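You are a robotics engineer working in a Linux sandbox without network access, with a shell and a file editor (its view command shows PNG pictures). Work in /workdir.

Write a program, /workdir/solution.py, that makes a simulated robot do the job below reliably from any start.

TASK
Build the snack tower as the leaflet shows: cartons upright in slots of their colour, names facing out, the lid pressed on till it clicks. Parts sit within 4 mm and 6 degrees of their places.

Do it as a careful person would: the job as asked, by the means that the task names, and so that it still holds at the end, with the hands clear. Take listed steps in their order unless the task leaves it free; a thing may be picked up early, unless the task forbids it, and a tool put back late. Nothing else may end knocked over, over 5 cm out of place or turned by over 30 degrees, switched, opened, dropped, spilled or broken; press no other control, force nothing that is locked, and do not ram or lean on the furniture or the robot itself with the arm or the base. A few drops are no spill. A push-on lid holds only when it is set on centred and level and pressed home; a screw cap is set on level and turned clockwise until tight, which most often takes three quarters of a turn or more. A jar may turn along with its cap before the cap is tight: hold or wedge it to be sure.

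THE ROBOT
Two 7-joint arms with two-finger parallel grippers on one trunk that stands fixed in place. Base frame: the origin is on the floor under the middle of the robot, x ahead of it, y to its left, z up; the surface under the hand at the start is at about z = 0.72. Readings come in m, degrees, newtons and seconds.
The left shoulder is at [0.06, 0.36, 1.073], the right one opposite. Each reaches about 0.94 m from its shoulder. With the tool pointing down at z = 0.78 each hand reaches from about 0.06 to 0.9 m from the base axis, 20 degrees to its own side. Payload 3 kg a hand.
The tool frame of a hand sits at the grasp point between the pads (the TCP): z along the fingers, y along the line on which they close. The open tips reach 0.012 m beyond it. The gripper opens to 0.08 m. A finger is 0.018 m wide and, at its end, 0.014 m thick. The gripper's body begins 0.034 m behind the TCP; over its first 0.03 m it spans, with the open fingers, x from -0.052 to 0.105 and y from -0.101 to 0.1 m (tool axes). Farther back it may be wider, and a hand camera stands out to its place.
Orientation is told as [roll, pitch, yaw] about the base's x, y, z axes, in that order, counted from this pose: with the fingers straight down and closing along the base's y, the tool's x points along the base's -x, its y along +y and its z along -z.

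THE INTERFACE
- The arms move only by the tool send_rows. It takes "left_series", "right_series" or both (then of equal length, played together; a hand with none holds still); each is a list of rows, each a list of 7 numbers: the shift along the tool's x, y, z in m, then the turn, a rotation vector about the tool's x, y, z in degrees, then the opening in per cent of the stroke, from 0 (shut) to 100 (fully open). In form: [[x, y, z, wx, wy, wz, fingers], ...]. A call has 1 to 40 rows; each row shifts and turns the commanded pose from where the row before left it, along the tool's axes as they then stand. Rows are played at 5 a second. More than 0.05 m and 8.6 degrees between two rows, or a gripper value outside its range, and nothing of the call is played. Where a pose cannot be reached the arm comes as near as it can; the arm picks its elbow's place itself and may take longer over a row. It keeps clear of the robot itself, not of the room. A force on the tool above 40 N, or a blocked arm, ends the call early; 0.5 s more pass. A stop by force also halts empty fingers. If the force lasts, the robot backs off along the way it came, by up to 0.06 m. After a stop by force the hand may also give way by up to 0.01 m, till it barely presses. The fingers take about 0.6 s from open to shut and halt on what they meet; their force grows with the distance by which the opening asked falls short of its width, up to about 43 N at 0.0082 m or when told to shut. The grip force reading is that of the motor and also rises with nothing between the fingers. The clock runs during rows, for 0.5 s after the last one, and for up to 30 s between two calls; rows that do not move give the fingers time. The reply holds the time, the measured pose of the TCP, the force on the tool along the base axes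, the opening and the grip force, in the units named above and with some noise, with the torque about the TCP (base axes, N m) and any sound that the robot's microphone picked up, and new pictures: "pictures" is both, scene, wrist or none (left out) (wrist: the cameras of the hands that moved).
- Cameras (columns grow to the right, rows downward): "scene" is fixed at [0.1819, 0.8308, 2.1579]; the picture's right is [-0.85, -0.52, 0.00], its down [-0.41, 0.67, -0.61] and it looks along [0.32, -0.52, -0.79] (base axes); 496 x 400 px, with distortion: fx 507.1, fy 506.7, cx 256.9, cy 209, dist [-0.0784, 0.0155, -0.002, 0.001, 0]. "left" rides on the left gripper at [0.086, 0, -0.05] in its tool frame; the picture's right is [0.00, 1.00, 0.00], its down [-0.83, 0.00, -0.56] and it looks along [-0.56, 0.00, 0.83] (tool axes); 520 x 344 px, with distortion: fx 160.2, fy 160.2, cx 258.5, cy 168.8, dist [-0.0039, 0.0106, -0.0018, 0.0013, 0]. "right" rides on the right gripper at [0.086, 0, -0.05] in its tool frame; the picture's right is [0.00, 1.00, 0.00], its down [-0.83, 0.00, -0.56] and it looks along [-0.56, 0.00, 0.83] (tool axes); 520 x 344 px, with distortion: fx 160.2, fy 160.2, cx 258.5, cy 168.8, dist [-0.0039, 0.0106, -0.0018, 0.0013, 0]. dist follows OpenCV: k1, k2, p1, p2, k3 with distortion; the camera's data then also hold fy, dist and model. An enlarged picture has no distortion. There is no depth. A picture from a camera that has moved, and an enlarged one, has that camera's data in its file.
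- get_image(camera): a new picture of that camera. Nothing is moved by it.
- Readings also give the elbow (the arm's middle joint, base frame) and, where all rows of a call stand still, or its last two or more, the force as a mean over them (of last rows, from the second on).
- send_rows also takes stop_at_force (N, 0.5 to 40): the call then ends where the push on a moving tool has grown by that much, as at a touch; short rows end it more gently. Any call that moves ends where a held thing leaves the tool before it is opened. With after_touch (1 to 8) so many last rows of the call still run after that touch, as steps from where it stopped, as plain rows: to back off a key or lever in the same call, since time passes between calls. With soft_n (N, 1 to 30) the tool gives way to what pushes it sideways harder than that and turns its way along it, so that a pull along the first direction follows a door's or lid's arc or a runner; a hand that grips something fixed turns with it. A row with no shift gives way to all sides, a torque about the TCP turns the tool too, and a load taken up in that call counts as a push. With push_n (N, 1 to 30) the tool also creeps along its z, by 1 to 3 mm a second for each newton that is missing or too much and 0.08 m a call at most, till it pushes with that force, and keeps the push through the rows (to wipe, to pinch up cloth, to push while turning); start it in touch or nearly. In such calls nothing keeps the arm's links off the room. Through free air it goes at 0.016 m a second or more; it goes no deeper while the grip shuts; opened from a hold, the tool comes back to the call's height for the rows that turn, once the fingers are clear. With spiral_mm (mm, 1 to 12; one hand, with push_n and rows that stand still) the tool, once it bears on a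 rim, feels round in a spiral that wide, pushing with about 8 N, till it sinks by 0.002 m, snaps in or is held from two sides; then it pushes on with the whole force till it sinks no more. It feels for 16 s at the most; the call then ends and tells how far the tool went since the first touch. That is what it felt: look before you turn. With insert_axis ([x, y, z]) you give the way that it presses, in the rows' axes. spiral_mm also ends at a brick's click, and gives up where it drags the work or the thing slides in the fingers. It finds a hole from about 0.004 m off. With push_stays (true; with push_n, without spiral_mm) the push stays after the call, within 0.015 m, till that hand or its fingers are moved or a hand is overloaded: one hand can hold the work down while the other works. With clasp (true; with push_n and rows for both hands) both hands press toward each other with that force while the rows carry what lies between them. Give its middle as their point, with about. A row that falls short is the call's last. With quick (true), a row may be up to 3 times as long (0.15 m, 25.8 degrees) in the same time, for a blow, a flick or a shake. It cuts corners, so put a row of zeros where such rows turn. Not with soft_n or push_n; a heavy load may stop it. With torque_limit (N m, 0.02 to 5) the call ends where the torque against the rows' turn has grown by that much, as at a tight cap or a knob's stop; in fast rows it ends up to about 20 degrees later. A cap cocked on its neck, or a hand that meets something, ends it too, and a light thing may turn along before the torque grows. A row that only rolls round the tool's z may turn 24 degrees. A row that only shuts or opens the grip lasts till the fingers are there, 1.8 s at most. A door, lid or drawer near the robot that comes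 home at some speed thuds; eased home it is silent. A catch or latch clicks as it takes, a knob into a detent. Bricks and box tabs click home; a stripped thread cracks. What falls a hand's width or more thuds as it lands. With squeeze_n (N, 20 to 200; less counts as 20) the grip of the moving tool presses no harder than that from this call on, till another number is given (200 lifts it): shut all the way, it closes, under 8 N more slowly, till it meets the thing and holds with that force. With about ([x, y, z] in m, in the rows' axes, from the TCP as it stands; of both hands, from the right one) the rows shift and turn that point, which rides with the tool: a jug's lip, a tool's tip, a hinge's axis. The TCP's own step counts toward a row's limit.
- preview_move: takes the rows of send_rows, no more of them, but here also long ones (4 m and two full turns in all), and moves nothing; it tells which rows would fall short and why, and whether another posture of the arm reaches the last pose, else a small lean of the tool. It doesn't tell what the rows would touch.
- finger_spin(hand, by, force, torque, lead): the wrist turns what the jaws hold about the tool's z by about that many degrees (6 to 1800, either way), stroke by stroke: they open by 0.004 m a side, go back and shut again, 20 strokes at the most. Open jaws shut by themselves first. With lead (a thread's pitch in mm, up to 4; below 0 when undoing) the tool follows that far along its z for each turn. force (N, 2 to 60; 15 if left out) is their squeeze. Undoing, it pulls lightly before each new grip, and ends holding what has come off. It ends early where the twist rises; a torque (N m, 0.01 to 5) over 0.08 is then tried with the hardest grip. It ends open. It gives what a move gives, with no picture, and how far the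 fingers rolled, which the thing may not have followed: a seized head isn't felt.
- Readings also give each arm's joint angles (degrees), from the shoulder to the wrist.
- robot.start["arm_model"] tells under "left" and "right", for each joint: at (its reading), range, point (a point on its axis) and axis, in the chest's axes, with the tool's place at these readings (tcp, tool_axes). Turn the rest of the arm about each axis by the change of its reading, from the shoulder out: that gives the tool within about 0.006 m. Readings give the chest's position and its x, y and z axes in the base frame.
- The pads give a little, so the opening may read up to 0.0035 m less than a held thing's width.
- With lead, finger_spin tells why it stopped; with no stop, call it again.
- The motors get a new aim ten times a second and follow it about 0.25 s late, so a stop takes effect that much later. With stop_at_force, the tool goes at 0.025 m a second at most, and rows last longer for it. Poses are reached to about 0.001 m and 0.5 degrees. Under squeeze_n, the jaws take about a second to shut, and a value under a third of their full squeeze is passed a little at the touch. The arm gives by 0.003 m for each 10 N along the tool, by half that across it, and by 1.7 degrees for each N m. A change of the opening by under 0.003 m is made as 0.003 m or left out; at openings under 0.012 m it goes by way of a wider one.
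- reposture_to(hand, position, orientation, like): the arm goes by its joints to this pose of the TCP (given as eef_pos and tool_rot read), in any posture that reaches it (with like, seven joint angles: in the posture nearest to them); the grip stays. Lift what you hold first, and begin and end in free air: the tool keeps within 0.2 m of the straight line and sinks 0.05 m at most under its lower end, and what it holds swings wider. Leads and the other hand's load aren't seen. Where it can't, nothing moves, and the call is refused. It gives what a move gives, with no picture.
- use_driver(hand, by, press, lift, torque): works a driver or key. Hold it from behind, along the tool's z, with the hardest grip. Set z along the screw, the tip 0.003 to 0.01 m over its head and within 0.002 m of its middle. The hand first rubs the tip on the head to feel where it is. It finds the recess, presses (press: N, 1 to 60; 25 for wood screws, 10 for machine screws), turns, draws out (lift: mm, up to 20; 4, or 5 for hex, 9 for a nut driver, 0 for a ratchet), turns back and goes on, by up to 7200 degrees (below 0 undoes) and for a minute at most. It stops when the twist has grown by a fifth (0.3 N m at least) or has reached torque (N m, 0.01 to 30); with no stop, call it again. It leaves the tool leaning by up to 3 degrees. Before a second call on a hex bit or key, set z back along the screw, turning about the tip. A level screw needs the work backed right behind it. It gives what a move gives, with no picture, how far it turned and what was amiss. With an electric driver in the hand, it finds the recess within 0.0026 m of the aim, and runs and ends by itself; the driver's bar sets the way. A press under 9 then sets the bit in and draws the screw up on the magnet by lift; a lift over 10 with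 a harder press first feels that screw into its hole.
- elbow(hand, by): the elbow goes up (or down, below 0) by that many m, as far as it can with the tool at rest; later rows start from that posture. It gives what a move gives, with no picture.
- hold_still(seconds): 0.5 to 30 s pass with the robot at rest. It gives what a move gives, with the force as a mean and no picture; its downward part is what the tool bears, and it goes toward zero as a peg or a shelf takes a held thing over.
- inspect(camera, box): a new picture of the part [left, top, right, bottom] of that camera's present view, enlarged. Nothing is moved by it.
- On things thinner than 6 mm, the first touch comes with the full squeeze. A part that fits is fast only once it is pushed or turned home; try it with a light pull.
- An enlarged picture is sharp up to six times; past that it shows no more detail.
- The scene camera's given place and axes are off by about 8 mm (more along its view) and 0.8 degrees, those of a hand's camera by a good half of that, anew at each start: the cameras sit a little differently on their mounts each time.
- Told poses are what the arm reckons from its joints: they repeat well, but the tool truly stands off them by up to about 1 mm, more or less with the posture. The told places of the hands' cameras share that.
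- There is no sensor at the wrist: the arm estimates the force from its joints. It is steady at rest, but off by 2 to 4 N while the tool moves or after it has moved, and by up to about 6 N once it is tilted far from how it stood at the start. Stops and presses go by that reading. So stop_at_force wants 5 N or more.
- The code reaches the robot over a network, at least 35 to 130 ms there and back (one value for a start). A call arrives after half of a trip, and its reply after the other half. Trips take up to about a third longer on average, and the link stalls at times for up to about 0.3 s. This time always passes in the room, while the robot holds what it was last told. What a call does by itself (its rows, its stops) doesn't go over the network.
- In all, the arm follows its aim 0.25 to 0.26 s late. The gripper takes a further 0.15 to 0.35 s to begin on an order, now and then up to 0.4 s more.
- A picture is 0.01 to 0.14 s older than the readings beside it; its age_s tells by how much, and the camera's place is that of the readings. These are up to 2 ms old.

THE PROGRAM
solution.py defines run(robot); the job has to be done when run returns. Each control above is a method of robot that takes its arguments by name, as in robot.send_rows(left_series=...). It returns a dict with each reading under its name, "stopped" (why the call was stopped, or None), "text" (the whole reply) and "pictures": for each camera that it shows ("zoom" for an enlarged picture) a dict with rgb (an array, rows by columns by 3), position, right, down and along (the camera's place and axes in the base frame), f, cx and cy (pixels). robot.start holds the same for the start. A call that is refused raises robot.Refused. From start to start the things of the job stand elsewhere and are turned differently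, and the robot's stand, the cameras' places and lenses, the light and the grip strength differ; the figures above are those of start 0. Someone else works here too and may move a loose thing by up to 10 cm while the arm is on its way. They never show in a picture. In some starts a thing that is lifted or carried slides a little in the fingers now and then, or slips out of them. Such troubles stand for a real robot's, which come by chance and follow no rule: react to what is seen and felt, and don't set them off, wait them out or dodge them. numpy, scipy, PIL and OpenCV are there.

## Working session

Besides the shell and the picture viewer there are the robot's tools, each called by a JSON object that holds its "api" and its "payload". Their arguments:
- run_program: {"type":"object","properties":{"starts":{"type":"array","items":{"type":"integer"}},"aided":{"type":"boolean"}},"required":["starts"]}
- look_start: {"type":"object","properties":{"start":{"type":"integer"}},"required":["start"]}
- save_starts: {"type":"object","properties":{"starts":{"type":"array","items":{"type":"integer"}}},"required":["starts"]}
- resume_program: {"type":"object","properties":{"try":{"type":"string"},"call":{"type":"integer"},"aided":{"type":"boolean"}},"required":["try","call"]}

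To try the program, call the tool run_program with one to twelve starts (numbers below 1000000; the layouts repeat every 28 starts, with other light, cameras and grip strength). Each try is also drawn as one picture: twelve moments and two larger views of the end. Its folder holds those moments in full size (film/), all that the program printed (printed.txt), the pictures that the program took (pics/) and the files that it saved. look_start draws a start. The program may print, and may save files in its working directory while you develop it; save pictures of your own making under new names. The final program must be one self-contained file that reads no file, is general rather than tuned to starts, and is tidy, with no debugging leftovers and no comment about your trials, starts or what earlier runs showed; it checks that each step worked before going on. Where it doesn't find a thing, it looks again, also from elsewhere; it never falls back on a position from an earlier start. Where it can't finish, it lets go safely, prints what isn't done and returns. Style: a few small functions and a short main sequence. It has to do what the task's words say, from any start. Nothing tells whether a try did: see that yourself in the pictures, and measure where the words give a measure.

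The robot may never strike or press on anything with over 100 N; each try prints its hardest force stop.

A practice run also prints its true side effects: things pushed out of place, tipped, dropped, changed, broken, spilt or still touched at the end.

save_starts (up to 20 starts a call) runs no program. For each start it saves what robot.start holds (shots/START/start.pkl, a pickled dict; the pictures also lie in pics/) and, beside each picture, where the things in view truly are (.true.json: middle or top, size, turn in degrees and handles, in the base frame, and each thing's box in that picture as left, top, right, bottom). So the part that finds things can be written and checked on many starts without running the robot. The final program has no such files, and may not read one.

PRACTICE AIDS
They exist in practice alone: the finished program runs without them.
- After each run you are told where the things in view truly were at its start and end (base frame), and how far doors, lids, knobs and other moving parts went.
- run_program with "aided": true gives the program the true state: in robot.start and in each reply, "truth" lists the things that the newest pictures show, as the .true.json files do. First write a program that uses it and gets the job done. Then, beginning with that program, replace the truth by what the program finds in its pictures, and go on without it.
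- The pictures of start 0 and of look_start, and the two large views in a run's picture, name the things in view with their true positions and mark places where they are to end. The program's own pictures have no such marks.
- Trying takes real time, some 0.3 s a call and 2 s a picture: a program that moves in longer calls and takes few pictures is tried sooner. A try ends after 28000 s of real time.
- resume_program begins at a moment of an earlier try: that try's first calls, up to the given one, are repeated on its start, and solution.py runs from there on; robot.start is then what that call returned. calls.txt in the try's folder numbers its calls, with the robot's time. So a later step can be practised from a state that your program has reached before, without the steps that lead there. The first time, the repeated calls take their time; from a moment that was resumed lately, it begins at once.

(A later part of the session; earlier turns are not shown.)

```bash
cd /workdir && cat src/10_geometry.py src/20_vision.py
```

```text
"""Builds the snack tower of the leaflet.

The hand cameras find the parts by colour and measure them by their edges. Each part is
gripped so that both its place on the table and its seat are in reach and clear of the rest,
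measured again in the fingers, set in by feel and looked at once more.
"""
from collections import namedtuple
from contextlib import suppress
from copy import copy
from functools import cache
from itertools import permutations, product

import cv2
import numpy as np
from scipy.ndimage import gaussian_filter1d
from scipy.spatial.transform import Rotation

# ---------------------------------------------------------------- geometry (metres, degrees)

TABLE = 0.72
UP = np.array([0.0, 0.0, 1.0])
DOWN = np.diag([-1.0, 1.0, -1.0, 1.0])


def frame(x=0.0, y=0.0, z=0.0, yaw=0.0, pitch=0.0, roll=0.0):
    pose = np.eye(4)
    pose[:3, :3] = Rotation.from_euler("xyz", [roll, pitch, yaw], degrees=True).as_matrix()
    pose[:3, 3] = x, y, z
    return pose


def nudge(change):
    """The pose of a shift followed by a rotation vector in radians."""
    pose = np.eye(4)
    pose[:3, :3] = Rotation.from_rotvec(change[3:]).as_matrix()
    pose[:3, 3] = change[:3]
    return pose


def change_of(pose):
    return np.r_[pose[:3, 3], Rotation.from_matrix(pose[:3, :3]).as_rotvec()]


def inv(pose):
    return np.linalg.inv(pose)


def apply(pose, points):
    """Points (n, 3) carried by one pose or by each of a stack of poses."""
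    return points @ np.swapaxes(pose[..., :3, :3], -1, -2) + pose[..., None, :3, 3]


def unit(vectors):
    return vectors / np.maximum(np.linalg.norm(vectors, axis=-1, keepdims=True), 1e-12)


def dot(a, b):
    return (a * b).sum(-1, keepdims=True)


def raised(pose, height):
    return frame(z=height) @ pose


def yaw_of(pose):
    return np.degrees(np.arctan2(pose[1, 0] - pose[0, 1], pose[0, 0] + pose[1, 1]))


def upright(pose, height):
    return frame(*pose[:2, 3], height, yaw_of(pose))


def wrap(angle, period=360):
    return (angle + period / 2) % period - period / 2


def apart(a, b):
    """Distance and angle between two poses."""
    step = inv(a) @ b
    return np.linalg.norm(step[:3, 3]), np.degrees(Rotation.from_matrix(step[:3, :3]).magnitude())


def distance(points, solids):
    """Signed distance of points from the nearest solid; a solid without depth is a cylinder."""
    nearest = np.ones(points.shape[:-1])
    for pose, (width, depth, bottom, top) in solids:
        x, y, z = np.moveaxis((points - pose[:3, 3]) @ pose[:3, :3], -1, 0)
        out = [np.maximum(bottom - z, z - top)]
        out += [abs(x) - width / 2, abs(y) - depth / 2] if depth else [np.hypot(x, y) - width / 2]
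        outside = np.sqrt(sum(np.maximum(d, 0) ** 2 for d in out))
        nearest = np.minimum(nearest, outside + np.minimum(np.maximum.reduce(out), 0))
    return nearest


# ---------------------------------------------------------------- the kit
# A part's frame stands in the middle of its foot; its name, or the tier's bow, faces along -y.

CARTONS = ("yellow", "green", "purple")
BOXES = (*CARTONS, "column")
SHAPES = {  # solids as width, depth (None: round), bottom, top
    "large tier": [(0.184, None, 0, 0.022)],
    "yellow": [(0.052, 0.020, 0, 0.088)],
    "green": [(0.052, 0.020, 0, 0.088)],
    "column": [(0.036, 0.036, 0, 0.090), (0.022, 0.022, 0.090, 0.103)],
    "small tier": [(0.124, None, 0, 0.022), (0.026, None, 0.022, 0.078), (0.015, None, 0.078, 0.085)],
    "purple": [(0.038, 0.016, 0, 0.070)],
    "lid": [(0.108, None, 0, 0.012), (0.024, None, 0.012, 0.036)],
    "topper": [(0.0044, None, 0, 0.050)],
    "stand": [(0.036, 0.036, 0, 0.025)],
    "rack": [(0.28, 0.085, 0, 0.034)],
    "leaflet": [],
}
OFF_CENTRE = {
    "large tier": [(frame(y=-0.1), (0.058, 0.022, 0, 0.022))],
    "rack": [(frame(0.06 * i - 0.004, 0.0225 if i % 2 else -0.0225), shape) for i in range(-2, 3)
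             for shape in ((0.008, 0.008, 0, 0.1), (0.007, 0.068, 0.098, 0.254))],
    "topper": [(frame(z=0.078, roll=90), (0.062, None, -0.001, 0.001))],
    "leaflet": [(frame(roll=-36), (0.43, 0.012, 0, 0.335))],
}
LARGE_SLOTS = [frame(yaw=yaw) @ frame(y=-0.065, z=0.006) for yaw in range(0, 360, 60)]
SMALL_SLOTS = [frame(yaw=yaw) @ frame(y=-0.039, z=0.006) for yaw in range(0, 360, 90)]
STEPS = {  # in the leaflet's order: what holds the part, its seats there, how deep it goes in
    "yellow": ("large tier", LARGE_SLOTS[0::2], 0.016),
    "green": ("large tier", LARGE_SLOTS[1::2], 0.016),
    "column": ("large tier", [frame(z=0.006)], 0.016),
    "small tier": ("column", [frame(z=0.090)], 0.013),
    "purple": ("small tier", SMALL_SLOTS, 0.016),
    "lid": ("small tier", [frame(z=0.078)], 0.007),
    "topper": ("lid", [frame(z=0.0115)], 0.0245),
}
SYMMETRY = {"column": 4, "small tier": 4, "lid": 8, "topper": 2}
GRIPS = {  # height of the grip, width between the pads for each turn of the hand, greatest tilt
    "large tier": (0.023, dict.fromkeys(range(0, 360, 90), 0.0), 20),  # shut fingers in its socket
    "yellow": (0.076, {0: 0.020, 90: 0.052, 180: 0.020, 270: 0.052}, 40),
    "green": (0.076, {0: 0.020, 90: 0.052, 180: 0.020, 270: 0.052}, 40),
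    "column": (0.079, dict.fromkeys(range(0, 360, 90), 0.036), 40),
    "small tier": (0.062, dict.fromkeys(range(0, 360, 15), 0.026), 30),
    "purple": (0.059, {0: 0.016, 90: 0.038, 180: 0.016, 270: 0.038}, 40),
    "lid": (0.029, dict.fromkeys(range(0, 360, 15), 0.024), 30),
    "topper": (0.090, {0: 0.002, 180: 0.002}, 40),
}


class Part:
    def __init__(self, kind, pose):
        self.kind, self.pose = kind, pose
        self.seat = None  # the number of its seat once it is in the tower
        self.read = kind not in CARTONS  # whether its print has told which way round it is

    def fallen(self):
        return self.pose[2, 2] < 0.9

    def solids(self):
        return [(self.pose, shape) for shape in SHAPES[self.kind]] + [
            (self.pose @ pose, shape) for pose, shape in OFF_CENTRE.get(self.kind, [])]


def solids_of(parts, *but):
    return [solid for part in parts if part not in but for solid in part.solids()]


# ---------------------------------------------------------------- seeing

ON_TABLE = np.array([0.01, 0.01, 0, 0, 0, 0.2])  # how far a fit may shift (m) and turn (rad) a pose
LEANING = np.array([0.005, 0.005, 0, 0.015, 0.015, 0.2])
TUMBLED = np.array([0.008, 0.008, 0.008, 0.15, 0.15, 0.15])
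MOUNT = np.array([0.005, 0.005, 0.01, 0.008, 0.008, 0.008])
PRINTED_FRAMES = {  # slots in a tier, the distances of their frames' edges from its middle, half their width
    "large tier": (6, (0.0486, 0.0516, 0.0786, 0.0854), 0.0315),
    "small tier": (4, (0.0246, 0.0276, 0.0505, 0.0576), 0.0245),
}


def hidden(eye, points, solids, skin=0.0004):
    """Whether a solid lies between the eye and each of the points."""
    covered = np.zeros(points.shape[:-1], bool)
    for pose, (width, depth, bottom, top) in solids:
        start, way = (eye - pose[:3, 3]) @ pose[:3, :3], (points - eye) @ pose[:3, :3] + 1e-12
        half = np.array([width, depth or width]) / 2 - skin
        low, high = (np.r_[-half, bottom + skin] - start) / way, (np.r_[half, top - skin] - start) / way
        enter, leave = np.minimum(low, high).max(-1), np.maximum(low, high).min(-1)
        if not depth:
            a, b = (way[..., :2] ** 2).sum(-1), way[..., :2] @ start[:2]
            root = np.sqrt(np.maximum(b ** 2 - a * (start[:2] @ start[:2] - half[0] ** 2), 0))
            enter, leave = np.maximum(enter, (-b - root) / a), np.minimum(leave, (-b + root) / a)
        covered |= (enter < leave) & (enter < 1) & (leave > 0)
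    return covered


class View:
    """An undistorted picture of a hand's camera."""

    def __init__(self, arm, picture, tool, gap):
        self.arm, self.rgb = arm, picture["rgb"].astype(np.float32)
        self.focal, self.middle = picture["f"], np.array([picture["cx"], picture["cy"]])
        self.told = frame(*picture["position"])
        self.told[:3, :3] = Rotation.from_matrix(
            np.column_stack([picture[axis] for axis in ("right", "down", "along")])).as_matrix()
        self.masks = {}
        self.hand = [(tool, (0.066, 0.21, -0.1, -0.031))] + [
            (tool @ frame(y=side * (gap / 2 + out)), shape) for side in (-1, 1) for out, shape in FINGER_BLOCKS]

    def camera(self):
        return self.told @ self.arm.mount

    def project(self, points):
        local = apply(inv(self.camera()), points)
        return local[..., :2] / np.maximum(local[..., 2:], 1e-4) * self.focal + self.middle

    def shows(self, points, solids=()):
        pixels = self.project(points)
        inside = ((pixels > 2) & (pixels < np.array(self.rgb.shape[1::-1]) - 3)).all(-1)
        return inside & ~hidden(self.camera()[:3, 3], points, [*self.hand, *solids])

    def sample(self, pixels, image=None):
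        image = self.rgb if image is None else image
        flat = pixels.reshape(len(pixels), -1, 2).astype(np.float32)
        values = cv2.remap(image, flat, None, cv2.INTER_LINEAR, borderMode=cv2.BORDER_REPLICATE)
        return values.reshape(pixels.shape[:-1] + image.shape[2:])

    def mask(self, colour):
        """Where the picture has this colour, judged against the grey of the table."""
        if colour not in self.masks:
            balanced = cv2.GaussianBlur(self.rgb / np.float32(self.arm.grey), (0, 0), 0.6)
            self.masks[colour] = np.float32(cv2.inRange(cv2.cvtColor(balanced, cv2.COLOR_RGB2HSV), *COLOURS[colour]) > 0)
        return self.masks[colour]


COLOURS = {  # least and greatest hue, saturation and brightness
    "yellow": ((36, 0.35, 0.5), (75, 1, 9)), "green": ((115, 0.14, 0.2), (165, 1, 9)),
    "purple": ((245, 0.17, 0.25), (295, 1, 9)), "pink": ((320, 0.26, 0.6), (355, 1, 9)),
    "white": ((0, 0, 1.35), (360, 0.2, 9)), "wood": ((10, 0.25, 0.4), (38, 1, 9)),
    "vivid": ((0, 0.15, 0), (360, 1, 9)),
}
FINGER_BLOCKS = [(0.008, (0.021, 0.017, -0.012, 0.013)), (0.016, (0.026, 0.028, -0.024, -0.006)),
                 (0.026, (0.026, 0.034, -0.034, -0.018))]


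def line(start, end, spacing=0.004):
    """Samples of an edge: pairs of points close behind each other."""
    start, way = np.array(start, float), np.subtract(end, start)
    count = max(int(np.linalg.norm(way) / spacing), 2)
    return start + ((np.arange(count) + 0.5)[:, None, None] / count + [[0], [0.001]]) * way


def ring(radius, height):
    angles = np.linspace(0, 2 * np.pi, int(radius * 900) + 16, endpoint=False)[:, None] + [0, 0.001]
    return np.stack([radius * np.cos(angles), radius * np.sin(angles), np.full_like(angles, height)], -1)


def white_edges(kind):
    """Borders of the white tops, each running with the white on its left."""
    if kind not in ("large tier", "small tier", "lid"):
        return []
    width, _, _, top = SHAPES[kind][0]
    count, radii, half = PRINTED_FRAMES.get(kind, (0, (0, 0), 0))
    lines = [line((-x, -r, top), (x, -r, top), 0.006) for r, x in zip(radii, 0.85 * half * np.array([1, -1, 1, -1]))]
    lines += [line((half, 0.001 - radii[-1], top), (half, -radii[-2], top))[:, ::-1],
              line((-half, 0.001 - radii[-1], top), (-half, -radii[-2], top))]
    return [ring(width / 2, top)] + [apply(frame(yaw=360 * i / count), edge) for i in range(count) for edge in lines]


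def outline(part, eye=np.ones(3)):
    """Samples of a part's edges in its frame, for an eye at that place, and which border on white."""
    edges = white_edges(part.kind)
    white = sum(map(len, edges))
    if part.kind == "topper":
        tip = nudge(np.r_[0, 0, 0.0022, np.cross(UP, unit(eye * [1, 1, 0])) * np.arccos(unit(eye)[2])])
        edges = [apply(frame(y=np.sign(eye[1]) * 0.0007, z=0.078, roll=90), ring(0.0287, 0)),
                 apply(tip, ring(0.0022, 0))]
    for width, depth, bottom, top in SHAPES[part.kind]:
        if depth:
            corners = np.array([(1, 1), (1, -1), (-1, -1), (-1, 1)]) * [width / 2, depth / 2]
            for a, b in zip(corners, np.roll(corners, 1, 0)):
                edges += [line((*a, top), (*b, top), 0.003), line((*a, bottom), (*b, bottom), 0.004)]
        else:
            spread = np.arccos(min(width / 2 / np.hypot(*eye[:2]), 1))
            angles = np.arctan2(eye[1], eye[0]) + np.array([-spread, spread])
            corners = width / 2 * np.column_stack([np.cos(angles), np.sin(angles)])
            edges += [ring(width / 2, top)] * (0.01 < width < 0.1)
        edges += [line((*corner, bottom), (*corner, top), 0.006) for corner in corners]
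    samples = np.concatenate(edges)
    return samples, np.arange(len(samples)) < white


def nearest_edges(view, samples, white, scope):
    """For each sample: its normal in the picture, and how far along it the likeliest edge lies."""
    pixels = view.project(samples)
    along = unit(pixels[:, 1] - pixels[:, 0])
    normal = along[:, ::-1] * [1, -1]
    steps = np.arange(-1, 1.001, 1 / (int(5 * scope.max()) + 6)) * (2.5 * scope.max() + 3)
    pitch = steps[1] - steps[0]
    colours = np.log(60 + view.sample(pixels[:, None, None, 0] + steps[:, None, None] * normal[:, None, None]
                                      + np.array([[-1.2], [0], [1.2]]) * along[:, None, None]).mean(2))
    slope, whiter = [gaussian_filter1d(c, 0.7 / pitch, axis=1, order=1) / pitch for c in (colours, colours.min(2))]
    slope = np.where(white[:, None], 1.5 * whiter, np.linalg.norm(slope, axis=2))
    before, here, after = slope[:, :-2], slope[:, 1:-1], slope[:, 2:]
    shift = steps[1:-1] + pitch / 2 * (before - after) / np.minimum(before - 2 * here + after, -1e-9)
    score = (here >= before) * (here >= after) * np.sqrt(np.maximum(here - 0.018, 0))
    score = score * np.exp(-0.5 * (steps[1:-1] / scope[:, None]) ** 2)
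    best = np.arange(len(samples)), score.argmax(1)
    return normal, np.where(score[best] > 0.003, shift[best], 99)


def fit(views, part, others, slack=ON_TABLE, scope=0.003, pivot=None, arms=(), give=0.0):
    """Moves the part about the pivot, and these arms' cameras, till its outline lies on the pictures' edges.

    The part may be squeezed by about `give` a side along the pivot's y.
    Returns the share of the outline that was found; NaN where too little of it is in view.
    """
    pivot = frame(*part.pose[:3, 3]) if pivot is None else pivot
    offset, mounts = inv(pivot) @ part.pose, [arm.mount for arm in arms]
    slack = np.concatenate([slack] + [MOUNT] * len(arms) + [[give]])
    change, share = np.zeros(len(slack)), 0
    for scope in np.r_[np.geomspace(scope, 0.0005, 7), 0.0004]:
        rows, misses, scales = [], [], []
        for view in views:
            to_camera = inv(view.camera()) @ part.pose
            samples, white = outline(part, inv(to_camera)[:3, 3])
            seen = view.shows(apply(part.pose, samples[:, 0]), others + part.solids())
            if seen.any():
                samples = samples[seen]
                local, lever = apply(to_camera, samples[:, 0]), apply(offset, samples[:, 0])
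                pixels = np.maximum(max(scope, give) * view.focal / local[:, 2], 0.8)
                normal, miss = nearest_edges(view, apply(part.pose, samples), white[seen], pixels)
                pull = np.c_[normal, -dot(normal, local[:, :2]) / local[:, 2:]] * view.focal / local[:, 2:]
                own = pull @ (to_camera @ inv(offset))[:3, :3]
                rows.append(np.hstack([own, np.cross(lever, own)] + [
                    np.c_[-pull, np.cross(pull, local)] * (arm is view.arm) for arm in arms
                ] + [own[:, 1:2] * lever[:, 1:2] / abs(lever[:, 1]).max()]))
                misses.append(miss)
                scales.append(pixels)
        if sum(map(len, rows)) < 15:
            return np.nan
        rows, miss, scale = np.vstack(rows) * slack, np.concatenate(misses), np.concatenate(scales)
        step = np.zeros(len(slack))
        for _ in range(5):
            weighted = rows.T * (miss < 99) / (1.2 * scale ** 2 + 4 * (miss - rows @ step) ** 2)
            step = np.linalg.solve(weighted @ rows + np.eye(len(slack)), weighted @ miss - change)
        change[:-1] += step[:-1]
        share = np.mean(abs(miss - rows @ step) < 1.5 * scale)
        moves = [nudge(move) for move in (change * slack)[:-1].reshape(-1, 6)]
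        part.pose = pivot @ moves[0] @ offset
        for arm, mount, move in zip(arms, mounts, moves[1:]):
            arm.mount = mount @ move
    return share
```

```bash
cd /workdir && cat src/25_find.py src/30_reach.py src/40_arm.py
```

```text
# ---------------------------------------------------------------- finding

CELL = 0.003
AREA = np.stack(np.meshgrid(np.arange(0.3, 1.14, CELL), np.arange(-0.72, 0.52, CELL), [TABLE], indexing="ij"), -1)[:, :, 0]


def patch(width, depth, y=0.0, yaws=(0,)):
    return [(frame(yaw=yaw) @ frame(y=y), (width, depth, -1, 1)) for yaw in yaws]


MARKS = {  # how many there are, the turns to try, and patches of colour with their heights
    "large tier": (1, range(0, 120, 5), [("white", 0.022, patch(0.184, None)),
                                         ("yellow", 0.022, patch(0.06, 0.008, -0.082, (0, 120, 240))),
                                         ("green", 0.022, patch(0.06, 0.008, -0.082, (60, 180, 300)))]),
    "leaflet": (1, range(-120, -59, 2), [("white", 0.003, patch(0.41, 0.03, 0.012))]),
    "rack": (1, range(-20, 21, 2), [("wood", 0.034, patch(0.28, 0.085))]),
    "small tier": (1, range(0, 90, 5), [("white", 0.022, patch(0.124, None)),
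                                        ("purple", 0.022, patch(0.047, 0.008, -0.054, (0, 90, 180, 270)))]),
    "lid": (1, [0], [("white", 0.012, patch(0.108, None)), ("yellow", 0.03, patch(0.024, None))]),
    "yellow": (3, range(0, 180, 6), [("yellow", 0.088, patch(0.052, 0.020))]),
    "column": (1, range(0, 90, 6), [("yellow", 0.085, patch(0.036, 0.036)), ("yellow", 0.102, patch(0.022, 0.022))]),
    "green": (3, range(0, 180, 6), [("green", 0.088, patch(0.052, 0.020))]),
    "purple": (4, range(0, 180, 6), [("purple", 0.070, patch(0.038, 0.016))]),
    "topper": (1, range(-180, 0, 6), [("pink", 0.084, patch(0.056, 0.007))]),
}
LEAST_SCORE = {"large tier": 0.05, "small tier": 0.12, "lid": 0.2, "column": 0.25}


def colour_of(kind):
    return MARKS[kind][2][0][0]


def table_grey(views):
    middle = AREA[80:180:3, 140:300:3]
    return np.median(np.vstack([view.sample(view.project(middle))[view.shows(middle)] for view in views]), 0)


def votes(views, colour, height, solids):
    """For each cell of the table at this height: how well the views agree that it has the colour."""
    points = AREA + height * UP
    yes, count = 0, 0.6
    for view in views:
        seen = cv2.resize(np.float32(view.shows(points[1::3, 1::3], solids)), points.shape[1::-1])
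        yes, count = yes + seen * view.sample(view.project(points), view.mask(colour)), count + seen
    return (yes / count) ** 2


def stencil(patches, yaw, open_back):
    """Weights that add up the inside of the patches and take off their surroundings."""
    reach = int(max(np.hypot(*pose[:2, 3]) + np.hypot(w, d or 0) / 2 for pose, (w, d, _, _) in patches) / CELL) + 5
    steps = np.arange(-reach, reach + 1) * CELL
    cells = apply(frame(yaw=-yaw), np.stack(np.meshgrid(steps, steps, [0], indexing="ij"), -1)[:, :, 0])
    gap = distance(cells, patches)
    inside = np.clip(0.5 - gap / CELL, 0, 1)
    around = (gap > 0.002) & (gap < 0.011) & (cells[..., 1] < (0.02 if open_back else 1))
    return np.float32(inside / inside.sum() - around / around.sum())


def candidates(views, kind, count, known, yaws, marks):
    """The likeliest places of things with these marks, away from the known solids, with their scores."""
    scores = np.zeros((len(yaws), *AREA.shape[:2]))
    for colour, height, patches in marks:
        agreed = votes(views, colour, height, known)
        scores += [cv2.filter2D(agreed, -1, stencil(patches, yaw, kind == "leaflet") / len(marks)) for yaw in yaws]
    best = scores.max(0) * (distance(AREA + 0.015 * UP, known) > 0.007)
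    if kind == "leaflet":  # it stands behind the parts
        best *= AREA[..., 0] > np.mean([pose[0, 3] for pose, _ in known])
    for _ in range(count):
        cell = np.unravel_index(best.argmax(), best.shape)
        part = Part(kind, frame(*AREA[cell], yaws[scores[:, cell[0], cell[1]].argmax()]))
        yield part, best[cell]
        best = best * (distance(AREA + 0.015 * UP, part.solids()) > 0.012)


def coloured(views, points, colour, solids):
    """How much of what the views show of these points has the colour; NaN if they show too little."""
    values = np.concatenate([view.sample(view.project(points), view.mask(colour))[view.shows(points, solids)]
                             for view in views])
    return values.mean() if len(values) > 5 else np.nan


def match(views, part, others, slack=ON_TABLE, scope=0.003):
    """Fits a part, and tells how well its edges, and the colour of a box, bear the result out."""
    share = fit(views, part, others, slack, scope)
    if part.kind in CARTONS or part.kind in BOXES and part.seat is None:
        width, depth, _, height = SHAPES[part.kind][0]
        plain, enough = product(np.linspace(-0.42, 0.42, 7), np.linspace(-0.35, 0.35, 4), [1]), 0.4
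        if part.fallen():
            plain, enough = product(np.linspace(-0.5, 0.5, 6), (-0.2, 0.2), np.linspace(0, 1, 8)), 0.2
        points = apply(part.pose, np.array(list(plain)) * [width, depth, height])
        share *= np.fmin(coloured(views, points, colour_of(part.kind), others + part.solids()) / enough, 1)
    return share


def find(views, kind, count, known, least=0.52):
    """Up to so many standing things of a kind: those that colours and edges bear out best."""
    merits = {}
    for part, score in candidates(views, kind, count + 2, known, *MARKS[kind][1:]):
        part.pose = raised(part.pose, 0.006 * (kind == "topper"))
        if score > LEAST_SCORE.get(kind, 0.3):
            share = 1 if kind == "leaflet" else match(views, part, known + solids_of(merits), scope=0.004)
            if share > least:
                merits[part] = share + score
    return sorted(merits, key=merits.get, reverse=True)[:count]


def rests(kind):
    """The ways in which a box may lie: its turn about its axis, the patch that it covers, and how high that is."""
    width, depth, _, height = SHAPES[kind][0]
    return [(0, patch(width, height), depth), (90, patch(depth, height), width)]


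def laid(kind, place, turn, top, lean=0):
    """The pose of a box that lies, or leans, with its middle over the place."""
    middle = SHAPES[kind][0][3] / 2
    return place @ frame(z=top / 2 + middle * np.sin(np.radians(lean)), roll=90 - lean) @ frame(z=-middle, yaw=turn)


def find_fallen(views, kind, known, ground):
    """A list of the one lying or leaning box of a kind, on or near the ground, that the views bear out best."""
    best, found = 0.72, []
    for turn, covered, top in rests(kind):
        marks = [(colour, 0.8 * top, covered) for colour in (colour_of(kind), "white", "vivid")]
        spots = [spot.pose for spot, score in candidates(views, kind, 6, known, range(0, 180, 10), marks)
                 if score > 0.05 and cv2.pointPolygonTest(ground, tuple(spot.pose[:2, 3]), True) > -0.12]
        for spot, lean, yaw in product(spots[:3], (0, 15, 35), (-10, 0, 10, 170, 180, 190)):
            part, slack = Part(kind, laid(kind, spot @ frame(yaw=yaw), turn, top, lean)), TUMBLED if lean else ON_TABLE
            if fit(views, part, known, slack, 0.01, raised(spot, top)) > 0.75 * best:
                if (share := match(views, part, known, slack) - 0.05 * (lean > 0)) > best:
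                    best, found = share, [part]
    return found


def complete(views, parts, least=0.52):
    """Adds the things that the list lacks as far as the views show them; names the kinds still missing."""
    missing = []
    for kind, (count, _, _) in MARKS.items():
        if lacking := count - sum(part.kind == kind for part in parts):
            found = find(views, kind, lacking, solids_of(parts), least)
            parts += found
            missing += [kind] * (lacking - len(found))
    return missing


def face_bow(views, tier, others):
    """Turns the large tier's frame to the one of its yellow slots that has the bow."""
    bow = np.array([(x, -0.099, z) for x in (-0.02, -0.012, 0, 0.012, 0.02) for z in (0.008, 0.012, 0.016)])
    tier.pose = max((tier.pose @ frame(yaw=yaw) for yaw in (0, 120, 240)),
                    key=lambda pose: np.fmax(coloured(views, apply(pose, bow), "purple", others + tier.solids()[:1]), 0))


NAME_SIDE = {  # a colour channel, a spot that is lighter on the name's side than a second one, an offset
    "yellow": (0, (0.15, 0.32, 0.70, 0.80), (0.50, 0.62, 0.38, 0.68), 0.0),
    "green": (0, (0.60, 0.85, 0.62, 0.82), (0.12, 0.20, 0.37, 0.46), 0.1),
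    "purple": (1, (0.17, 0.37, 0.70, 0.80), (0.15, 0.40, 0.39, 0.48), 0.14),
}
TOP_END = {  # the like for either side when it is the right way up
    "yellow": (2, (0.12, 0.25, 0.17, 0.23), (0.75, 0.88, 0.77, 0.83), 0.0),
    "green": (0, (0.28, 0.38, 0.445, 0.48), (0.62, 0.72, 0.52, 0.555), 0.0),
    "purple": (1, (0.1, 0.32, 0.41, 0.445), (0.68, 0.9, 0.555, 0.59), 0.0),
}


def contrasts(views, part, solids, channel, first, second, offset):
    """For a carton's front and back: how surely the views show the first spot lighter than the second."""
    width, depth, _, height = SHAPES[part.kind][0]
    spots = np.array([[((u - 0.5) * width, -depth / 2, (1 - v) * height) for u in np.linspace(*spot[:2], 6)
                       for v in np.linspace(*spot[2:], 4)] for spot in (first, second)])
    corners = np.array([[0, -depth / 2, height], [width, -depth / 2, height], [0, -depth / 2, 0]])
    evidence = np.zeros(2)
    for view, back in product(views, (0, 1)):
        pose = part.pose @ frame(yaw=180 * back)
        if view.shows(apply(pose, spots), solids).all():
            light, dark = np.log(view.sample(view.project(apply(pose, spots)))[..., channel].mean(1) + 18)
            area = abs(np.linalg.det(np.diff(view.project(apply(pose, corners)), axis=0)))
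            evidence[back] += np.clip(light - dark + offset, -0.4, 0.4) * np.clip(area / 400 - 0.25, 0, 2)
    return evidence


def read_print(views, part, solids):
    """Turns a carton's frame toward its name, or a fallen one's toward its top; tells whether that is known."""
    if part.fallen():
        evidence = contrasts(views, part, solids, *TOP_END[part.kind]).sum()
        flip = frame(z=SHAPES[part.kind][0][3], pitch=180)
    else:
        evidence = contrasts(views, part, solids, *NAME_SIDE[part.kind]) @ [1, -1]
        flip = frame(yaw=180)
    if abs(evidence) > (0.6 if part.read else 0.3):
        part.pose, part.read = part.pose @ flip if evidence < 0 else part.pose, True
    return part.read


# ---------------------------------------------------------------- reach and clearance

SIDES = {"left": 1, "right": -1}
UPPER_ARM, FOREARM, WRIST_OFFSET, HAND_LENGTH = 0.3266, 0.3928, 0.088, 0.207
LONGEST = 0.713  # from shoulder to wrist with the elbow still a little bent
FOREARM_RADII = 0.055, 0.055, 0.08, 0.07, 0.07
HAND = np.array([  # balls that fill the hand: x, y, z, radius
    *product((-0.006, 0.006), np.linspace(-0.088, 0.088, 14), [-0.0475], [0.0135]),
    *product([0], np.linspace(-0.083, 0.083, 10), (-0.07, -0.096), [0.021]),
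    *product([0], (-0.03, 0, 0.03), [-0.092], [0.031]),
    *product([-0.039], (-0.004, 0.004), (-0.056, -0.07), [0.014]),
    *product((0.088, 0.098), [0], (-0.06, -0.069), [0.0135]),
    *[(x, 0, 0.44 * x - 0.105, 0.009) for x in (0.04, 0.052, 0.064, 0.076)],
    *[(0.03 * np.cos(a), 0.03 * np.sin(a), -0.124, 0.016) for a in np.arange(8) * np.pi / 4],
    *product([0], [0], (-0.15, -0.18, -0.21, -0.25), [0.047]),
    *product([0], (0.05, 0.07), [-0.133], [0.023]), *product([0], (-0.06, -0.08), [-0.12], [0.011])])
FINGERS = np.array([(x, side * y, z, r) for x in (-0.003, 0.003) for side in (-1, 1) for y, z, r in (
    (0.007, 0.005, 0.007), (0.009, -0.004, 0.0085), (0.014, -0.015, 0.0095), (0.018, -0.026, 0.0095))])


def hand_balls(opening):
    spread = np.r_[np.zeros(len(HAND)), np.sign(FINGERS[:, 1]) / 2][:, None] * [0, 1, 0, 0]
    return np.vstack([HAND, FINGERS]) + np.multiply.outer(opening, spread)


def posture(side, poses):
    """For tool poses, with the elbow up: wrist, elbow, spare reach, spare joint travel, last joint."""
    side = np.asarray(side)[..., None]
    shoulder = [0.06, 0, 1.073] + side * [0, 0.36, 0]
    axis = poses[..., :3, 2]
    knuckle = poses[..., :3, 3] - HAND_LENGTH * axis
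    forearm = unit(knuckle - shoulder)
    for _ in range(6):
        offset = unit(forearm - dot(forearm, axis) * axis)
        wrist = knuckle - WRIST_OFFSET * offset
        span = np.linalg.norm(wrist - shoulder, axis=-1, keepdims=True)
        out = (wrist - shoulder) / span
        over = unit(UP - dot(UP, out) * out)
        along = (span ** 2 + UPPER_ARM ** 2 - FOREARM ** 2) / (2 * span)
        rise = np.sqrt(np.maximum(UPPER_ARM ** 2 - along ** 2, 0.002))
        slope = np.arctan2(rise, span - along) + np.radians(12.1)
        forearm = np.cos(slope) * out - np.sin(slope) * over
    roll = np.degrees(np.arccos(np.clip(dot(unit(np.cross(axis, forearm)), np.cross(over, -out)), -1, 1)))
    bend = np.degrees(np.arccos(np.clip(dot(forearm, axis), -1, 1)))
    spin = np.degrees(np.arctan2(-side * dot(offset, poses[..., :3, 1]), -dot(offset, poses[..., :3, 0])))
    spin = wrap(spin + 45)
    travel = np.minimum.reduce([100 - roll, bend, 164 - abs(spin)])
    return wrist, shoulder + along * out + rise * over, LONGEST - span[..., 0], travel[..., 0], spin[..., 0]


def clearance(side, poses, balls, solids, enough=0.03):
    """Least gap between the solids and the forearm or the balls that ride with the tool."""
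    wrist, elbow = posture(side, poses)[:2]
    across = 0.045 * unit(np.cross(poses[:, :3, 2], elbow - wrist))
    forearm = [wrist + across, wrist - across] + [wrist + t * (elbow - wrist) for t in (0.2, 0.4, 0.6)]
    centres = np.concatenate([apply(poses, balls[..., :3]), np.stack(forearm, 1)], 1)
    radii = np.broadcast_to(np.r_[balls.reshape(-1, *balls.shape[-2:])[0, :, 3], FOREARM_RADII], centres.shape[:2])
    x, y, z = np.ascontiguousarray(np.moveaxis(centres, -1, 0), np.float32)
    reach = np.float32(radii + enough)
    lowest, gaps = z - reach, np.full(radii.shape, enough)
    for pose, (width, depth, bottom, top) in solids:
        spread = np.hypot(width, depth or 0) / 2
        slant = np.hypot(*pose[:2, 2])
        near = lowest < pose[2, 3] + top + slant * spread
        near &= (x - pose[0, 3]) ** 2 + (y - pose[1, 3]) ** 2 < (reach + spread + slant * top) ** 2
        if near.any():
            gap = distance(centres[near], [(pose, (width, depth, bottom, top))]) - radii[near]
            gaps[near] = np.minimum(gaps[near], gap)
    return gaps.min(1)


def strain(side, poses):
    """Cost of poses near the end of the reach or of a joint, across the body or far tilted; infinite if beyond."""
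    wrist, _, reach, travel, _ = posture(side, poses)
    cost = sum(np.maximum(excess, 0) for excess in (1 - reach / 0.01, 2 - travel / 20, -3 * side * wrist[..., 1],
                                                    11 + 20 * poses[..., 2, 2]))
    return np.where((reach < 0) | (travel < 15), np.inf, cost)


def efforts(grips, places, play, solids):
    """For each place of a part and each grip, the cost of coming straight down to it, or infinity."""
    poses = np.array(places)[:, None] @ grips.hold
    sides, widths = [np.broadcast_to(values, poses.shape[:2]) for values in (grips.side, grips.width)]
    cost = np.maximum(strain(sides, poses), strain(sides, raised(poses, 0.09))) + grips.cost / 2
    gap = np.where(np.isfinite(cost), 0.014, 0)
    for height in (0, 0.025, 0.06):
        free = gap > 0.0015
        if free.any():
            balls = hand_balls(widths[free] + play)
            gap[free] = np.minimum(gap[free], clearance(sides[free], raised(poses[free], height), balls, solids, 0.014))
    return cost + np.where(gap > 0.0015, 4 * (1 - gap / 0.014) ** 2, np.inf)


# ---------------------------------------------------------------- moving


class Surprise(Exception):
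    """Things are not as they were last seen."""


class Stuck(Exception):
    """The job can't go on."""


def glide(side, start, end, step=0.03, turn=7.5):
    """Poses from start to end; the hand turns the way round that its last joint allows."""
    yaws = [yaw_of(pose @ DOWN) for pose in (start, end)]
    leans = [Rotation.from_matrix((pose @ DOWN @ frame(yaw=-yaw))[:3, :3]).as_rotvec()
             for pose, yaw in zip((start, end), yaws)]
    spin = side * (posture(side, end)[4] - posture(side, start)[4])
    spin += wrap(yaws[1] - yaws[0] - spin)
    shift, lean = end[:3, 3] - start[:3, 3], leans[1] - leans[0]
    angle = np.hypot(spin, np.degrees(np.linalg.norm(lean)))
    count = int(max(np.linalg.norm(shift) / step, angle / turn)) + 1
    return [nudge(np.r_[start[:3, 3] + t * shift, leans[0] + t * lean]) @ frame(yaw=yaws[0] + t * spin) @ DOWN
            for t in np.arange(1, count + 1) / count]


def within_reach(side, poses, spare=0.0):
    """The poses, drawn toward the shoulder where they lie too far out."""
    poses = np.array(poses)
    for _ in range(3):
        inward = unit([0.06, 0.36 * side] - poses[:, :2, 3])
        poses[:, :2, 3] += inward * np.maximum(spare - posture(side, poses)[2], 0)[:, None]
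    return poses


def route(side, start, end, balls, solids):
    """Up, across and down, at the least height that keeps the hand and its load clear."""
    lowest, best = max(start[2, 3], end[2, 3]), (-np.inf, None)
    for height in np.arange(lowest, max(lowest, 1.16) + 0.001, 0.02):
        tops = [raised(pose, height - pose[2, 3]) for pose in (start, end)]
        way = within_reach(side, [tops[0], *glide(side, *tops, 0.008, 3)])
        gaps, steps = clearance(side, way, balls, solids), 0.002 * np.arange(len(way))
        ends = np.maximum(gaps[[0, -1]], 0.004) - 0.003
        spare = (gaps - np.minimum(np.minimum(ends[0] + steps, ends[1] + steps[::-1]), 0.02)).min()
        if spare > best[0] + 0.002 or spare >= 0:
            best = spare, tops
        if spare >= 0:
            break
    corners = [start, *best[1], end]
    legs = [glide(side, a, b) for a, b in zip(corners, corners[1:]) if not np.allclose(a, b, atol=1e-4)]
    return [*within_reach(side, [start] + [pose for leg in legs for pose in leg + leg[-1:]])[1:-1], end]


class Arm:
    def __init__(self, robot, name):
        self.robot, self.name, self.side = robot, name, SIDES[name]
        self.reply, self.heard = robot.start, ""
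        self.aim, self.opening = self.pose(), self.gap()
        self.first_pose = self.aim
        self.mount = np.eye(4)  # how the camera truly sits against its told place
        self.grey = None  # how it shows the table
        self.load, self.hold = None, None  # the part in the fingers, and the tool's pose in that part's frame
        self.way_back = None  # the move that would return it
        self.home = frame(0.45, 0.52 * self.side, 1.11) @ DOWN

    def pose(self):
        roll, pitch, yaw = self.reply[self.name + "_tool_rot"]
        return frame(*self.reply[self.name + "_eef_pos"], yaw, pitch, roll) @ DOWN

    def gap(self):
        return self.reply[self.name + "_finger_gap"]

    def force(self):
        return self.reply[self.name + "_ft_force"][2]

    def holds(self):
        return self.gap() - self.opening > 0.0006

    def play(self, poses, **options):
        """Sends the tool through the poses; tells whether it got through without a stop."""
        rows = []
        for a, b in zip([self.aim, *poses], poses):
            step = inv(a) @ b
            turn = Rotation.from_matrix(step[:3, :3]).as_rotvec(degrees=True)
            rows.append(np.r_[step[:3, 3], turn, np.clip(self.opening / 0.0008, 0, 100)].tolist())
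        for first in range(0, len(rows), 40):
            self.reply = self.robot.send_rows(**{self.name + "_series": rows[first:first + 40]}, **options)
            self.heard += self.reply.get("heard") or ""
            if self.reply["stopped"]:
                self.aim = self.pose()
                return False
        off = change_of(inv(poses[-1]) @ self.pose())
        self.aim = poses[-1] @ nudge(off * (1 if np.linalg.norm(off[:3]) > 0.002 else 0.25))
        return True

    def slide(self, end, step=0.02, **options):
        """A straight move."""
        return self.play(glide(self.side, self.aim, end, step, step * 350) + [end], **options)

    def fingers(self, opening, **options):
        self.opening = opening
        self.play([self.aim], **options)

    def grasp(self, kind, width):
        """Shuts the fingers on a part; on a carton only so far that it stays whole, and step by step if held askew."""
        if kind not in CARTONS:
            return self.fingers(0, squeeze_n=200)
        square = max(size for size in SHAPES[kind][0][:2] if size < width + 0.0005)
        for size in np.arange(square, width + 0.002, 0.003)[::-1]:
            self.fingers(size - 0.0045, squeeze_n=20)
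            if self.gap() - self.opening > 0.0013:
                break

    def travel(self, end, solids):
        """Goes to the pose clear of the solids, and arrives with the elbow up, where the arm is truest."""
        if not self.play(route(self.side, self.aim, end, self.balls(), solids)):
            raise Surprise(self.reply["stopped"])
        if apart(self.aim, end)[0] > 0.025:
            self.reply = self.robot.reposture_to(hand=self.name, position=self.home[:3, 3].tolist(), orientation=[0, 0, 0],
                                                 like=list(self.robot.start[self.name + "_joint angles"]))
            self.aim = self.pose()
            raise Surprise(f"the {self.name} arm fell short")
        if np.linalg.norm(posture(self.side, end)[1] - self.reply[self.name + "_elbow"]) > 0.06:
            self.reply = self.robot.elbow(hand=self.name, by=0.2)
            self.aim = self.pose()
            self.slide(end)

    def balls(self):
        """Balls that fill the hand and what it carries, in the tool's frame."""
        balls = hand_balls(max(self.gap(), self.opening))
        if self.load:
            rim = apply(inv(self.hold), outline(self.load)[0][::3, 0])
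            balls = np.vstack([balls, np.c_[rim, np.full(len(rim), 0.004)]])
        return balls

    def look(self, at=None):
        """The camera's whole view, or an enlarged part of it around a point."""
        box = [0, 0, 520, 344]
        if at is not None:
            u, v = map(int, np.clip(self.view_from(self.pose()).project(at[None])[0], (100, 66), (420, 278)))
            box = [u - 100, v - 66, u + 100, v + 66]
        picture = self.robot.inspect(camera=self.name, box=box)["pictures"]["zoom"]
        if self.load:
            self.load.pose = self.pose() @ inv(self.hold)
        return View(self, picture, self.pose(), self.gap())

    def view_from(self, pose):
        """The view, as far as its geometry goes, that the camera would have with the tool at this pose."""
        picture = dict(self.robot.start["pictures"][self.name])
        first = self.first_pose
        for key in ("right", "down", "along"):
            picture[key] = (pose @ inv(first))[:3, :3] @ picture[key]
        picture["position"] = apply(pose @ inv(first), np.array([picture["position"]]))[0]
        return View(self, picture, pose, self.gap())
```

```bash
cd /workdir && cat src/50_plan.py; cat mk.sh; cat dev/ed.py; ls runs | tail -20
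```

```text
# ---------------------------------------------------------------- planning

PICK_PLAY, RELEASE_PLAY = 0.011, 0.006  # how much wider than the part the fingers open
FRAIL = 0.045  # across this much a carton may crack at a second squeeze
DETOUR = 5.0  # the cost of setting a part down on the way
ORDER = ["large tier", *STEPS]
TIER_RIM = np.vstack([ring(0.092, 0.01)[::2, 0], [(x, -0.111, 0.01) for x in np.linspace(-0.028, 0.028, 5)]])
Move = namedtuple("Move", "cost part grip end seat", defaults=[None] * 4)
NO_MOVE = Move(np.inf)


def grip_table(rows):
    return np.rec.array([(side, *row) for side in SIDES.values() for row in rows],
                        [("side", int), ("hold", float, (4, 4)), ("width", float), ("cost", float)])


@cache
def grips(kind):
    """Ways to hold a standing part squarely: the arm's side, the tool's pose in the part's frame, ..."""
    height, widths, most = GRIPS[kind]
    return grip_table([(frame(z=height, yaw=turn, pitch=tilt) @ DOWN, width, (tilt / 22) ** 2)
                       for turn, width in widths.items() for tilt in range(-most, most + 1, 10)])


@cache
def skew_grips(kind):
    """Ways to take a box by its corners: good for lifting it out of a tight place, not for putting it in."""
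    width, depth, _, _ = SHAPES[kind][0]
    rows = [(frame(x=shift, z=GRIPS[kind][0], yaw=turn + skew, pitch=tilt) @ DOWN,
             abs(frame(yaw=turn + skew)[:2, 1]) @ [width, depth], 2 + (tilt / 35) ** 2 + (skew / 20) ** 2 + 60 * abs(shift))
            for turn, skew, tilt in product(range(0, 360, 90), range(-30, 31, 5), range(-55, 56, 5))
            for shift in ((0,) if turn % 180 or width == depth else (-0.01, 0, 0.01))]
    return grip_table([row for row in rows if kind not in CARTONS or row[1] < FRAIL or np.isclose(row[1], width)])


@cache
def lying_grips(kind):
    """Ways to take a fallen box: from above or leaning over one end, with the fingertips clear of the table."""
    width, depth, _, height = SHAPES[kind][0]
    leans = [*product([height - 0.012], range(35, 106, 10)), *product([height / 2], range(70, 111, 10)),
             *product([0.012], range(75, 146, 10))]
    return grip_table([(frame(z=along, yaw=turn) @ frame(x=side * out, pitch=side * tilt) @ DOWN, between,
                        2 * (along < height - 0.012) + 60 * out)
                       for turn, (between, across) in zip(range(0, 360, 90), [(depth, width), (width, depth)] * 2)
                       for out in {max(0.0165 - across / 2, 0), max(0.0165 - across / 2, across / 2 - 0.008)}
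                       for side in (-1, 1) for along, tilt in leans])


def grips_for(part, skew=False):
    return (lying_grips if part.fallen() else skew_grips if skew else grips)(part.kind)


def best_move(part, ends, solids, seat=None, extra=0, skew=False):
    """The cheapest way to bring the part to one of the end poses."""
    ways = grips_for(part, skew)
    take = efforts(ways, [part.pose], PICK_PLAY, solids)[0]
    best = np.argsort(take)[:max(np.isfinite(take).sum(), 1)][:16 if skew else 120]
    costs = take[best] + efforts(ways[best], ends, RELEASE_PLAY, solids) + np.reshape(extra, (-1, 1))
    end, way = np.unravel_index(costs.argmin(), costs.shape)
    return Move(costs.min(), part, ways[best[way]], ends[end], seat)


def cheapest(moves):
    return min(moves, key=lambda move: move.cost, default=NO_MOVE)


def alike(kind, pose):
    """The poses in which a part fills a seat equally well."""
    count = SYMMETRY.get(kind, 1)
    return [pose @ frame(yaw=360 * i / count) for i in range(count)]


def tower(base):
    """The parts of the finished tower on a large tier at this pose."""
    parts = [Part("large tier", base)]
    for kind, (holder, seats, _) in STEPS.items():
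        under = next(part for part in parts if part.kind == holder)
        parts += [Part(kind, under.pose @ seat) for seat in seats]
    return parts


class Scene:
    """What stands where, and the moves that lead from there to the tower."""

    def __init__(self, parts):
        self.parts = parts
        self.ground = cv2.convexHull(np.float32([part.pose[:2, 3] for part in parts if part.kind in ORDER]))

    def solids(self, *but):
        return solids_of(self.parts, *but) + [(frame(), (4, 4, 0, TABLE - 0.002))]

    def one(self, kind):
        return next(part for part in self.parts if part.kind == kind)

    def loose(self, kinds=STEPS):
        return [part for part in self.parts if part.kind in kinds and part.seat is None]

    def fallen(self):
        return [part for part in self.parts if part.fallen()]

    def built(self):
        return [part for part in self.parts if part.seat is not None or part.kind == "large tier"]

    def shift(self, part, pose):
        """Notes a part's new pose; the parts of the tower go together."""
        change = pose @ inv(part.pose)
        for moved in self.built() if part in self.built() else [part]:
            moved.pose = change @ moved.pose

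    def open_seats(self, kind):
        holder, seats, _ = STEPS[kind]
        taken = [part.seat for part in self.parts if part.kind == kind]
        return {i: self.one(holder).pose @ seat for i, seat in enumerate(seats) if i not in taken}

    def outlook(self, kind, base, *but):
        """The solids as they will stand when this kind's time comes, and each grip's cost at each of its seats."""
        earlier, plan = ORDER[:ORDER.index(kind)], tower(base)
        solids = (self.solids(*but, *[part for part in self.parts if part.kind in [*earlier, kind]])
                  + solids_of(part for part in plan if part.kind in earlier))
        seats = [part for part in plan if part.kind == kind]
        return solids, np.array([efforts(grips(kind), alike(kind, seat.pose), RELEASE_PLAY,
                                         solids + solids_of(seats, seat)).min(0) for seat in seats])

    def onward(self, kind, poses, base):
        """For each pose of a loose part, the cost of going from there into each seat when its time comes."""
        solids, give = self.outlook(kind, base)
        return (efforts(grips(kind), poses, PICK_PLAY, solids)[:, None] + give).min(-1)

    def free_places(self, part, keep_clear, radius):
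        """A few poses among the parts on the table with room for this one and the fingers."""
        cells = AREA[::5, ::5].reshape(-1, 3)
        cells = cells[[cv2.pointPolygonTest(self.ground, tuple(cell[:2]), True) > -0.01 for cell in cells]]
        room = distance(cells + 0.015 * UP, solids_of(self.parts, part) + keep_clear) - radius
        worth = np.minimum(room, 0.05) - 0.05 * np.linalg.norm(cells - part.pose[:3, 3], axis=1)
        spots = []
        for i in np.argsort(-worth):
            if room[i] > 0.012 and len(spots) < 12 and all(np.linalg.norm(cells[i] - s) > 0.05 for s in spots):
                spots.append(cells[i])
        return [frame(*spot, yaw) for spot in spots for yaw in range(0, 360, 30 if part.kind in BOXES else 120)]

    def aside(self, part, seat=None, base=None, keep_clear=()):
        """The move to a free place from which the part can later go into the seat, or into any."""
        base = self.one("large tier").pose if base is None else base
        ends = self.free_places(part, [(base, (0.24, None, 0, 1)), *keep_clear], SHAPES[part.kind][0][0] / 2)
        if not ends or part.kind == "topper" or part.fallen() and not part.read:
            return NO_MOVE
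        later = np.minimum(self.onward(part.kind, ends, base), 2 * DETOUR)
        later = later.mean(1) / 2 if seat is None else later[:, seat]
        return cheapest(best_move(part, ends, self.solids(part), None, later, skew)
                        for skew in {False, part.kind in BOXES})

    def turn_round(self, part):
        """The move that lays a fallen box down where it is easier to stand up."""
        places, ways, solids = self.free_places(part, [], 0.045), grips_for(part), self.solids(part)
        ends = [laid(part.kind, place, turn + flip, top) for place in places
                for turn, _, top in rests(part.kind) for flip in (0, 180)]
        if not ends:
            return NO_MOVE
        ways = ways[ways.cost < 1]
        later = efforts(ways, ends, PICK_PLAY, solids) + efforts(ways, places, PICK_PLAY, solids).min(0)
        return best_move(part, ends, solids, None, later.min(1))

    def unblock(self, part):
        """The move that sets a neighbour aside, for that grip of the part which is easiest to free."""
        near = [other for other in self.loose(ORDER[:-1]) if other is not part and apart(other.pose, part.pose)[0] < 0.25]
        costs = np.array([efforts(grips_for(part), [part.pose], PICK_PLAY, self.solids(part, *near) + extra)[0]
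                          for extra in [[], *map(Part.solids, near)]])
        guilty = costs[1:] > costs[0] + 3
        room = [(upright(part.pose @ frame(z=0.04), TABLE), (0.24, None, 0, 1))]
        moves = [self.aside(other, keep_clear=room) if hinders.any() else NO_MOVE for other, hinders in zip(near, guilty)]
        prices = DETOUR + np.minimum([move.cost for move in moves], 6 * DETOUR)
        way = np.where(guilty.any(0), costs[0] + prices @ guilty, np.inf).argmin()
        move = cheapest(move for move, hinders in zip(moves, guilty[:, way]) if hinders)
        return move._replace(cost=move.cost + DETOUR)

    def stand_up(self, part):
        """The move to make now for a fallen box."""
        move, turn = self.aside(part), self.turn_round(part)
        move = cheapest([move, turn._replace(cost=turn.cost + DETOUR / 2)])
        return move if move.cost < 3 * DETOUR else cheapest([move, self.unblock(part)])

    def next_move(self, kind):
        """The move to make now for this step: into a seat if it can be, else one that prepares it."""
        parts, seats = self.loose([kind]), self.open_seats(kind)
        extra = (0, 3) if kind == "topper" else 0  # its front is the side that faced the robot
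        direct = {(part, i): best_move(part, alike(kind, seat), self.solids(part), i, extra)
                  for part in parts for i, seat in seats.items()}
        pairs = min((list(zip(order, seats)) for order in permutations(parts)),
                    key=lambda pairs: sum(min(direct[pair].cost, DETOUR + 2) for pair in pairs))
        move = cheapest(direct[pair] for pair in pairs)
        if move.cost > DETOUR:
            detour = cheapest(self.aside(part, i) for part, i in pairs)
            if detour.cost > DETOUR:
                detour = cheapest([detour, *map(self.unblock, parts)])
            move = move if move.cost < detour.cost + DETOUR / 2 else detour
        return move

    def rescue(self, kind):
        """The move for a part of a later step that the growing tower would shut in, if there is one."""
        base = self.one("large tier").pose
        for part in self.loose(ORDER[ORDER.index(kind) + 1:]):
            if apart(part.pose, base)[0] < 0.22:
                now, later = [efforts(grips(part.kind), [part.pose], PICK_PLAY, solids).min()
                              for solids in (self.solids(part), self.outlook(part.kind, base, *self.loose())[0])]
                if later > max(now + 1, DETOUR - 1) and (move := self.aside(part)).cost < 2 * DETOUR:
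                    return move
        return None

    def hardship(self, base, bound=np.inf):
        """The cost of the hardest seat of a tower on a large tier at this pose."""
        worst = 0
        for kind in ("green", "purple", "topper", "yellow", "column"):
            solids, give = self.outlook(kind, base, *self.loose())
            if kind == "topper":
                give = (give + efforts(grips(kind), [self.one(kind).pose], PICK_PLAY, solids)) / 2
            worst = max(worst, 2 * give.min(1).max())
            if worst >= bound:
                break
        return worst

    def tier_move(self):
        """The slide of the large tier that brings all seats in reach, if one is needed, and what is in its way."""
        tier = self.one("large tier")
        best, in_way, options = Move(self.hardship(tier.pose)), [], []
        for x, y, turn in product(np.arange(-6, 1) * 0.015, np.arange(-2, 3) * 0.02, range(-60, 61, 20)):
            cost = 2.5 + np.hypot(x, y) / 0.05 + abs(turn) / 60
            if cost < best.cost:
                path = np.array([frame(t * x, t * y) @ tier.pose @ frame(yaw=t * turn) for t in (0.35, 0.7, 1)])
                hit = [part for part in self.parts if part is not tier and apart(part.pose, path[-1])[0] < 0.36
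                       and distance(apply(path, TIER_RIM), part.solids()).min() < 0.006]
                if all(part.kind in ORDER[:-1] for part in hit):
                    options.append((cost + 2 * len(hit), path[-1], hit))
        for cost, end, hit in sorted(options, key=lambda option: option[0]):
            if cost + 0.5 < best.cost and (cost := cost + self.hardship(end, best.cost - cost)) < best.cost:
                move = best_move(tier, [end], self.solids(tier, *hit))
                if cost + move.cost / 2 < best.cost:
                    best, in_way = move._replace(cost=cost + move.cost / 2), hit
        return best, in_way


#!/bin/bash
cd /workdir; cat src/[1-6]*.py > solution.py; [ "$1" = final ] || cat dev/trace.py >> solution.py; python3 -m py_compile solution.py && wc -l solution.py
def sub(f,a,b):
    f='/workdir/'+f;s=open(f).read();assert s.count(a)==1,(f,a,s.count(a));open(f,'w').write(s.replace(a,b))
def between(f,a,b,new):
    f='/workdir/'+f;s=open(f).read();i=s.index(a);j=s.index(b,i+1) if b else len(s);open(f,'w').write(s[:i]+new+s[j:])
G,V,F,R,A,P,J,T=['src/10_geometry.py','src/20_vision.py','src/25_find.py','src/30_reach.py','src/40_arm.py','src/50_plan.py','src/60_job.py','dev/trace.py']
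033_start90
033_start91
033_start92
033_start93
033_start94
033_start95
034_start115
034_start84
034_start87
034_start88
035_start14
035_start15
035_start16
035_start17
035_start18
035_start19
035_start20
036_start14
036_start15
036_start19
```

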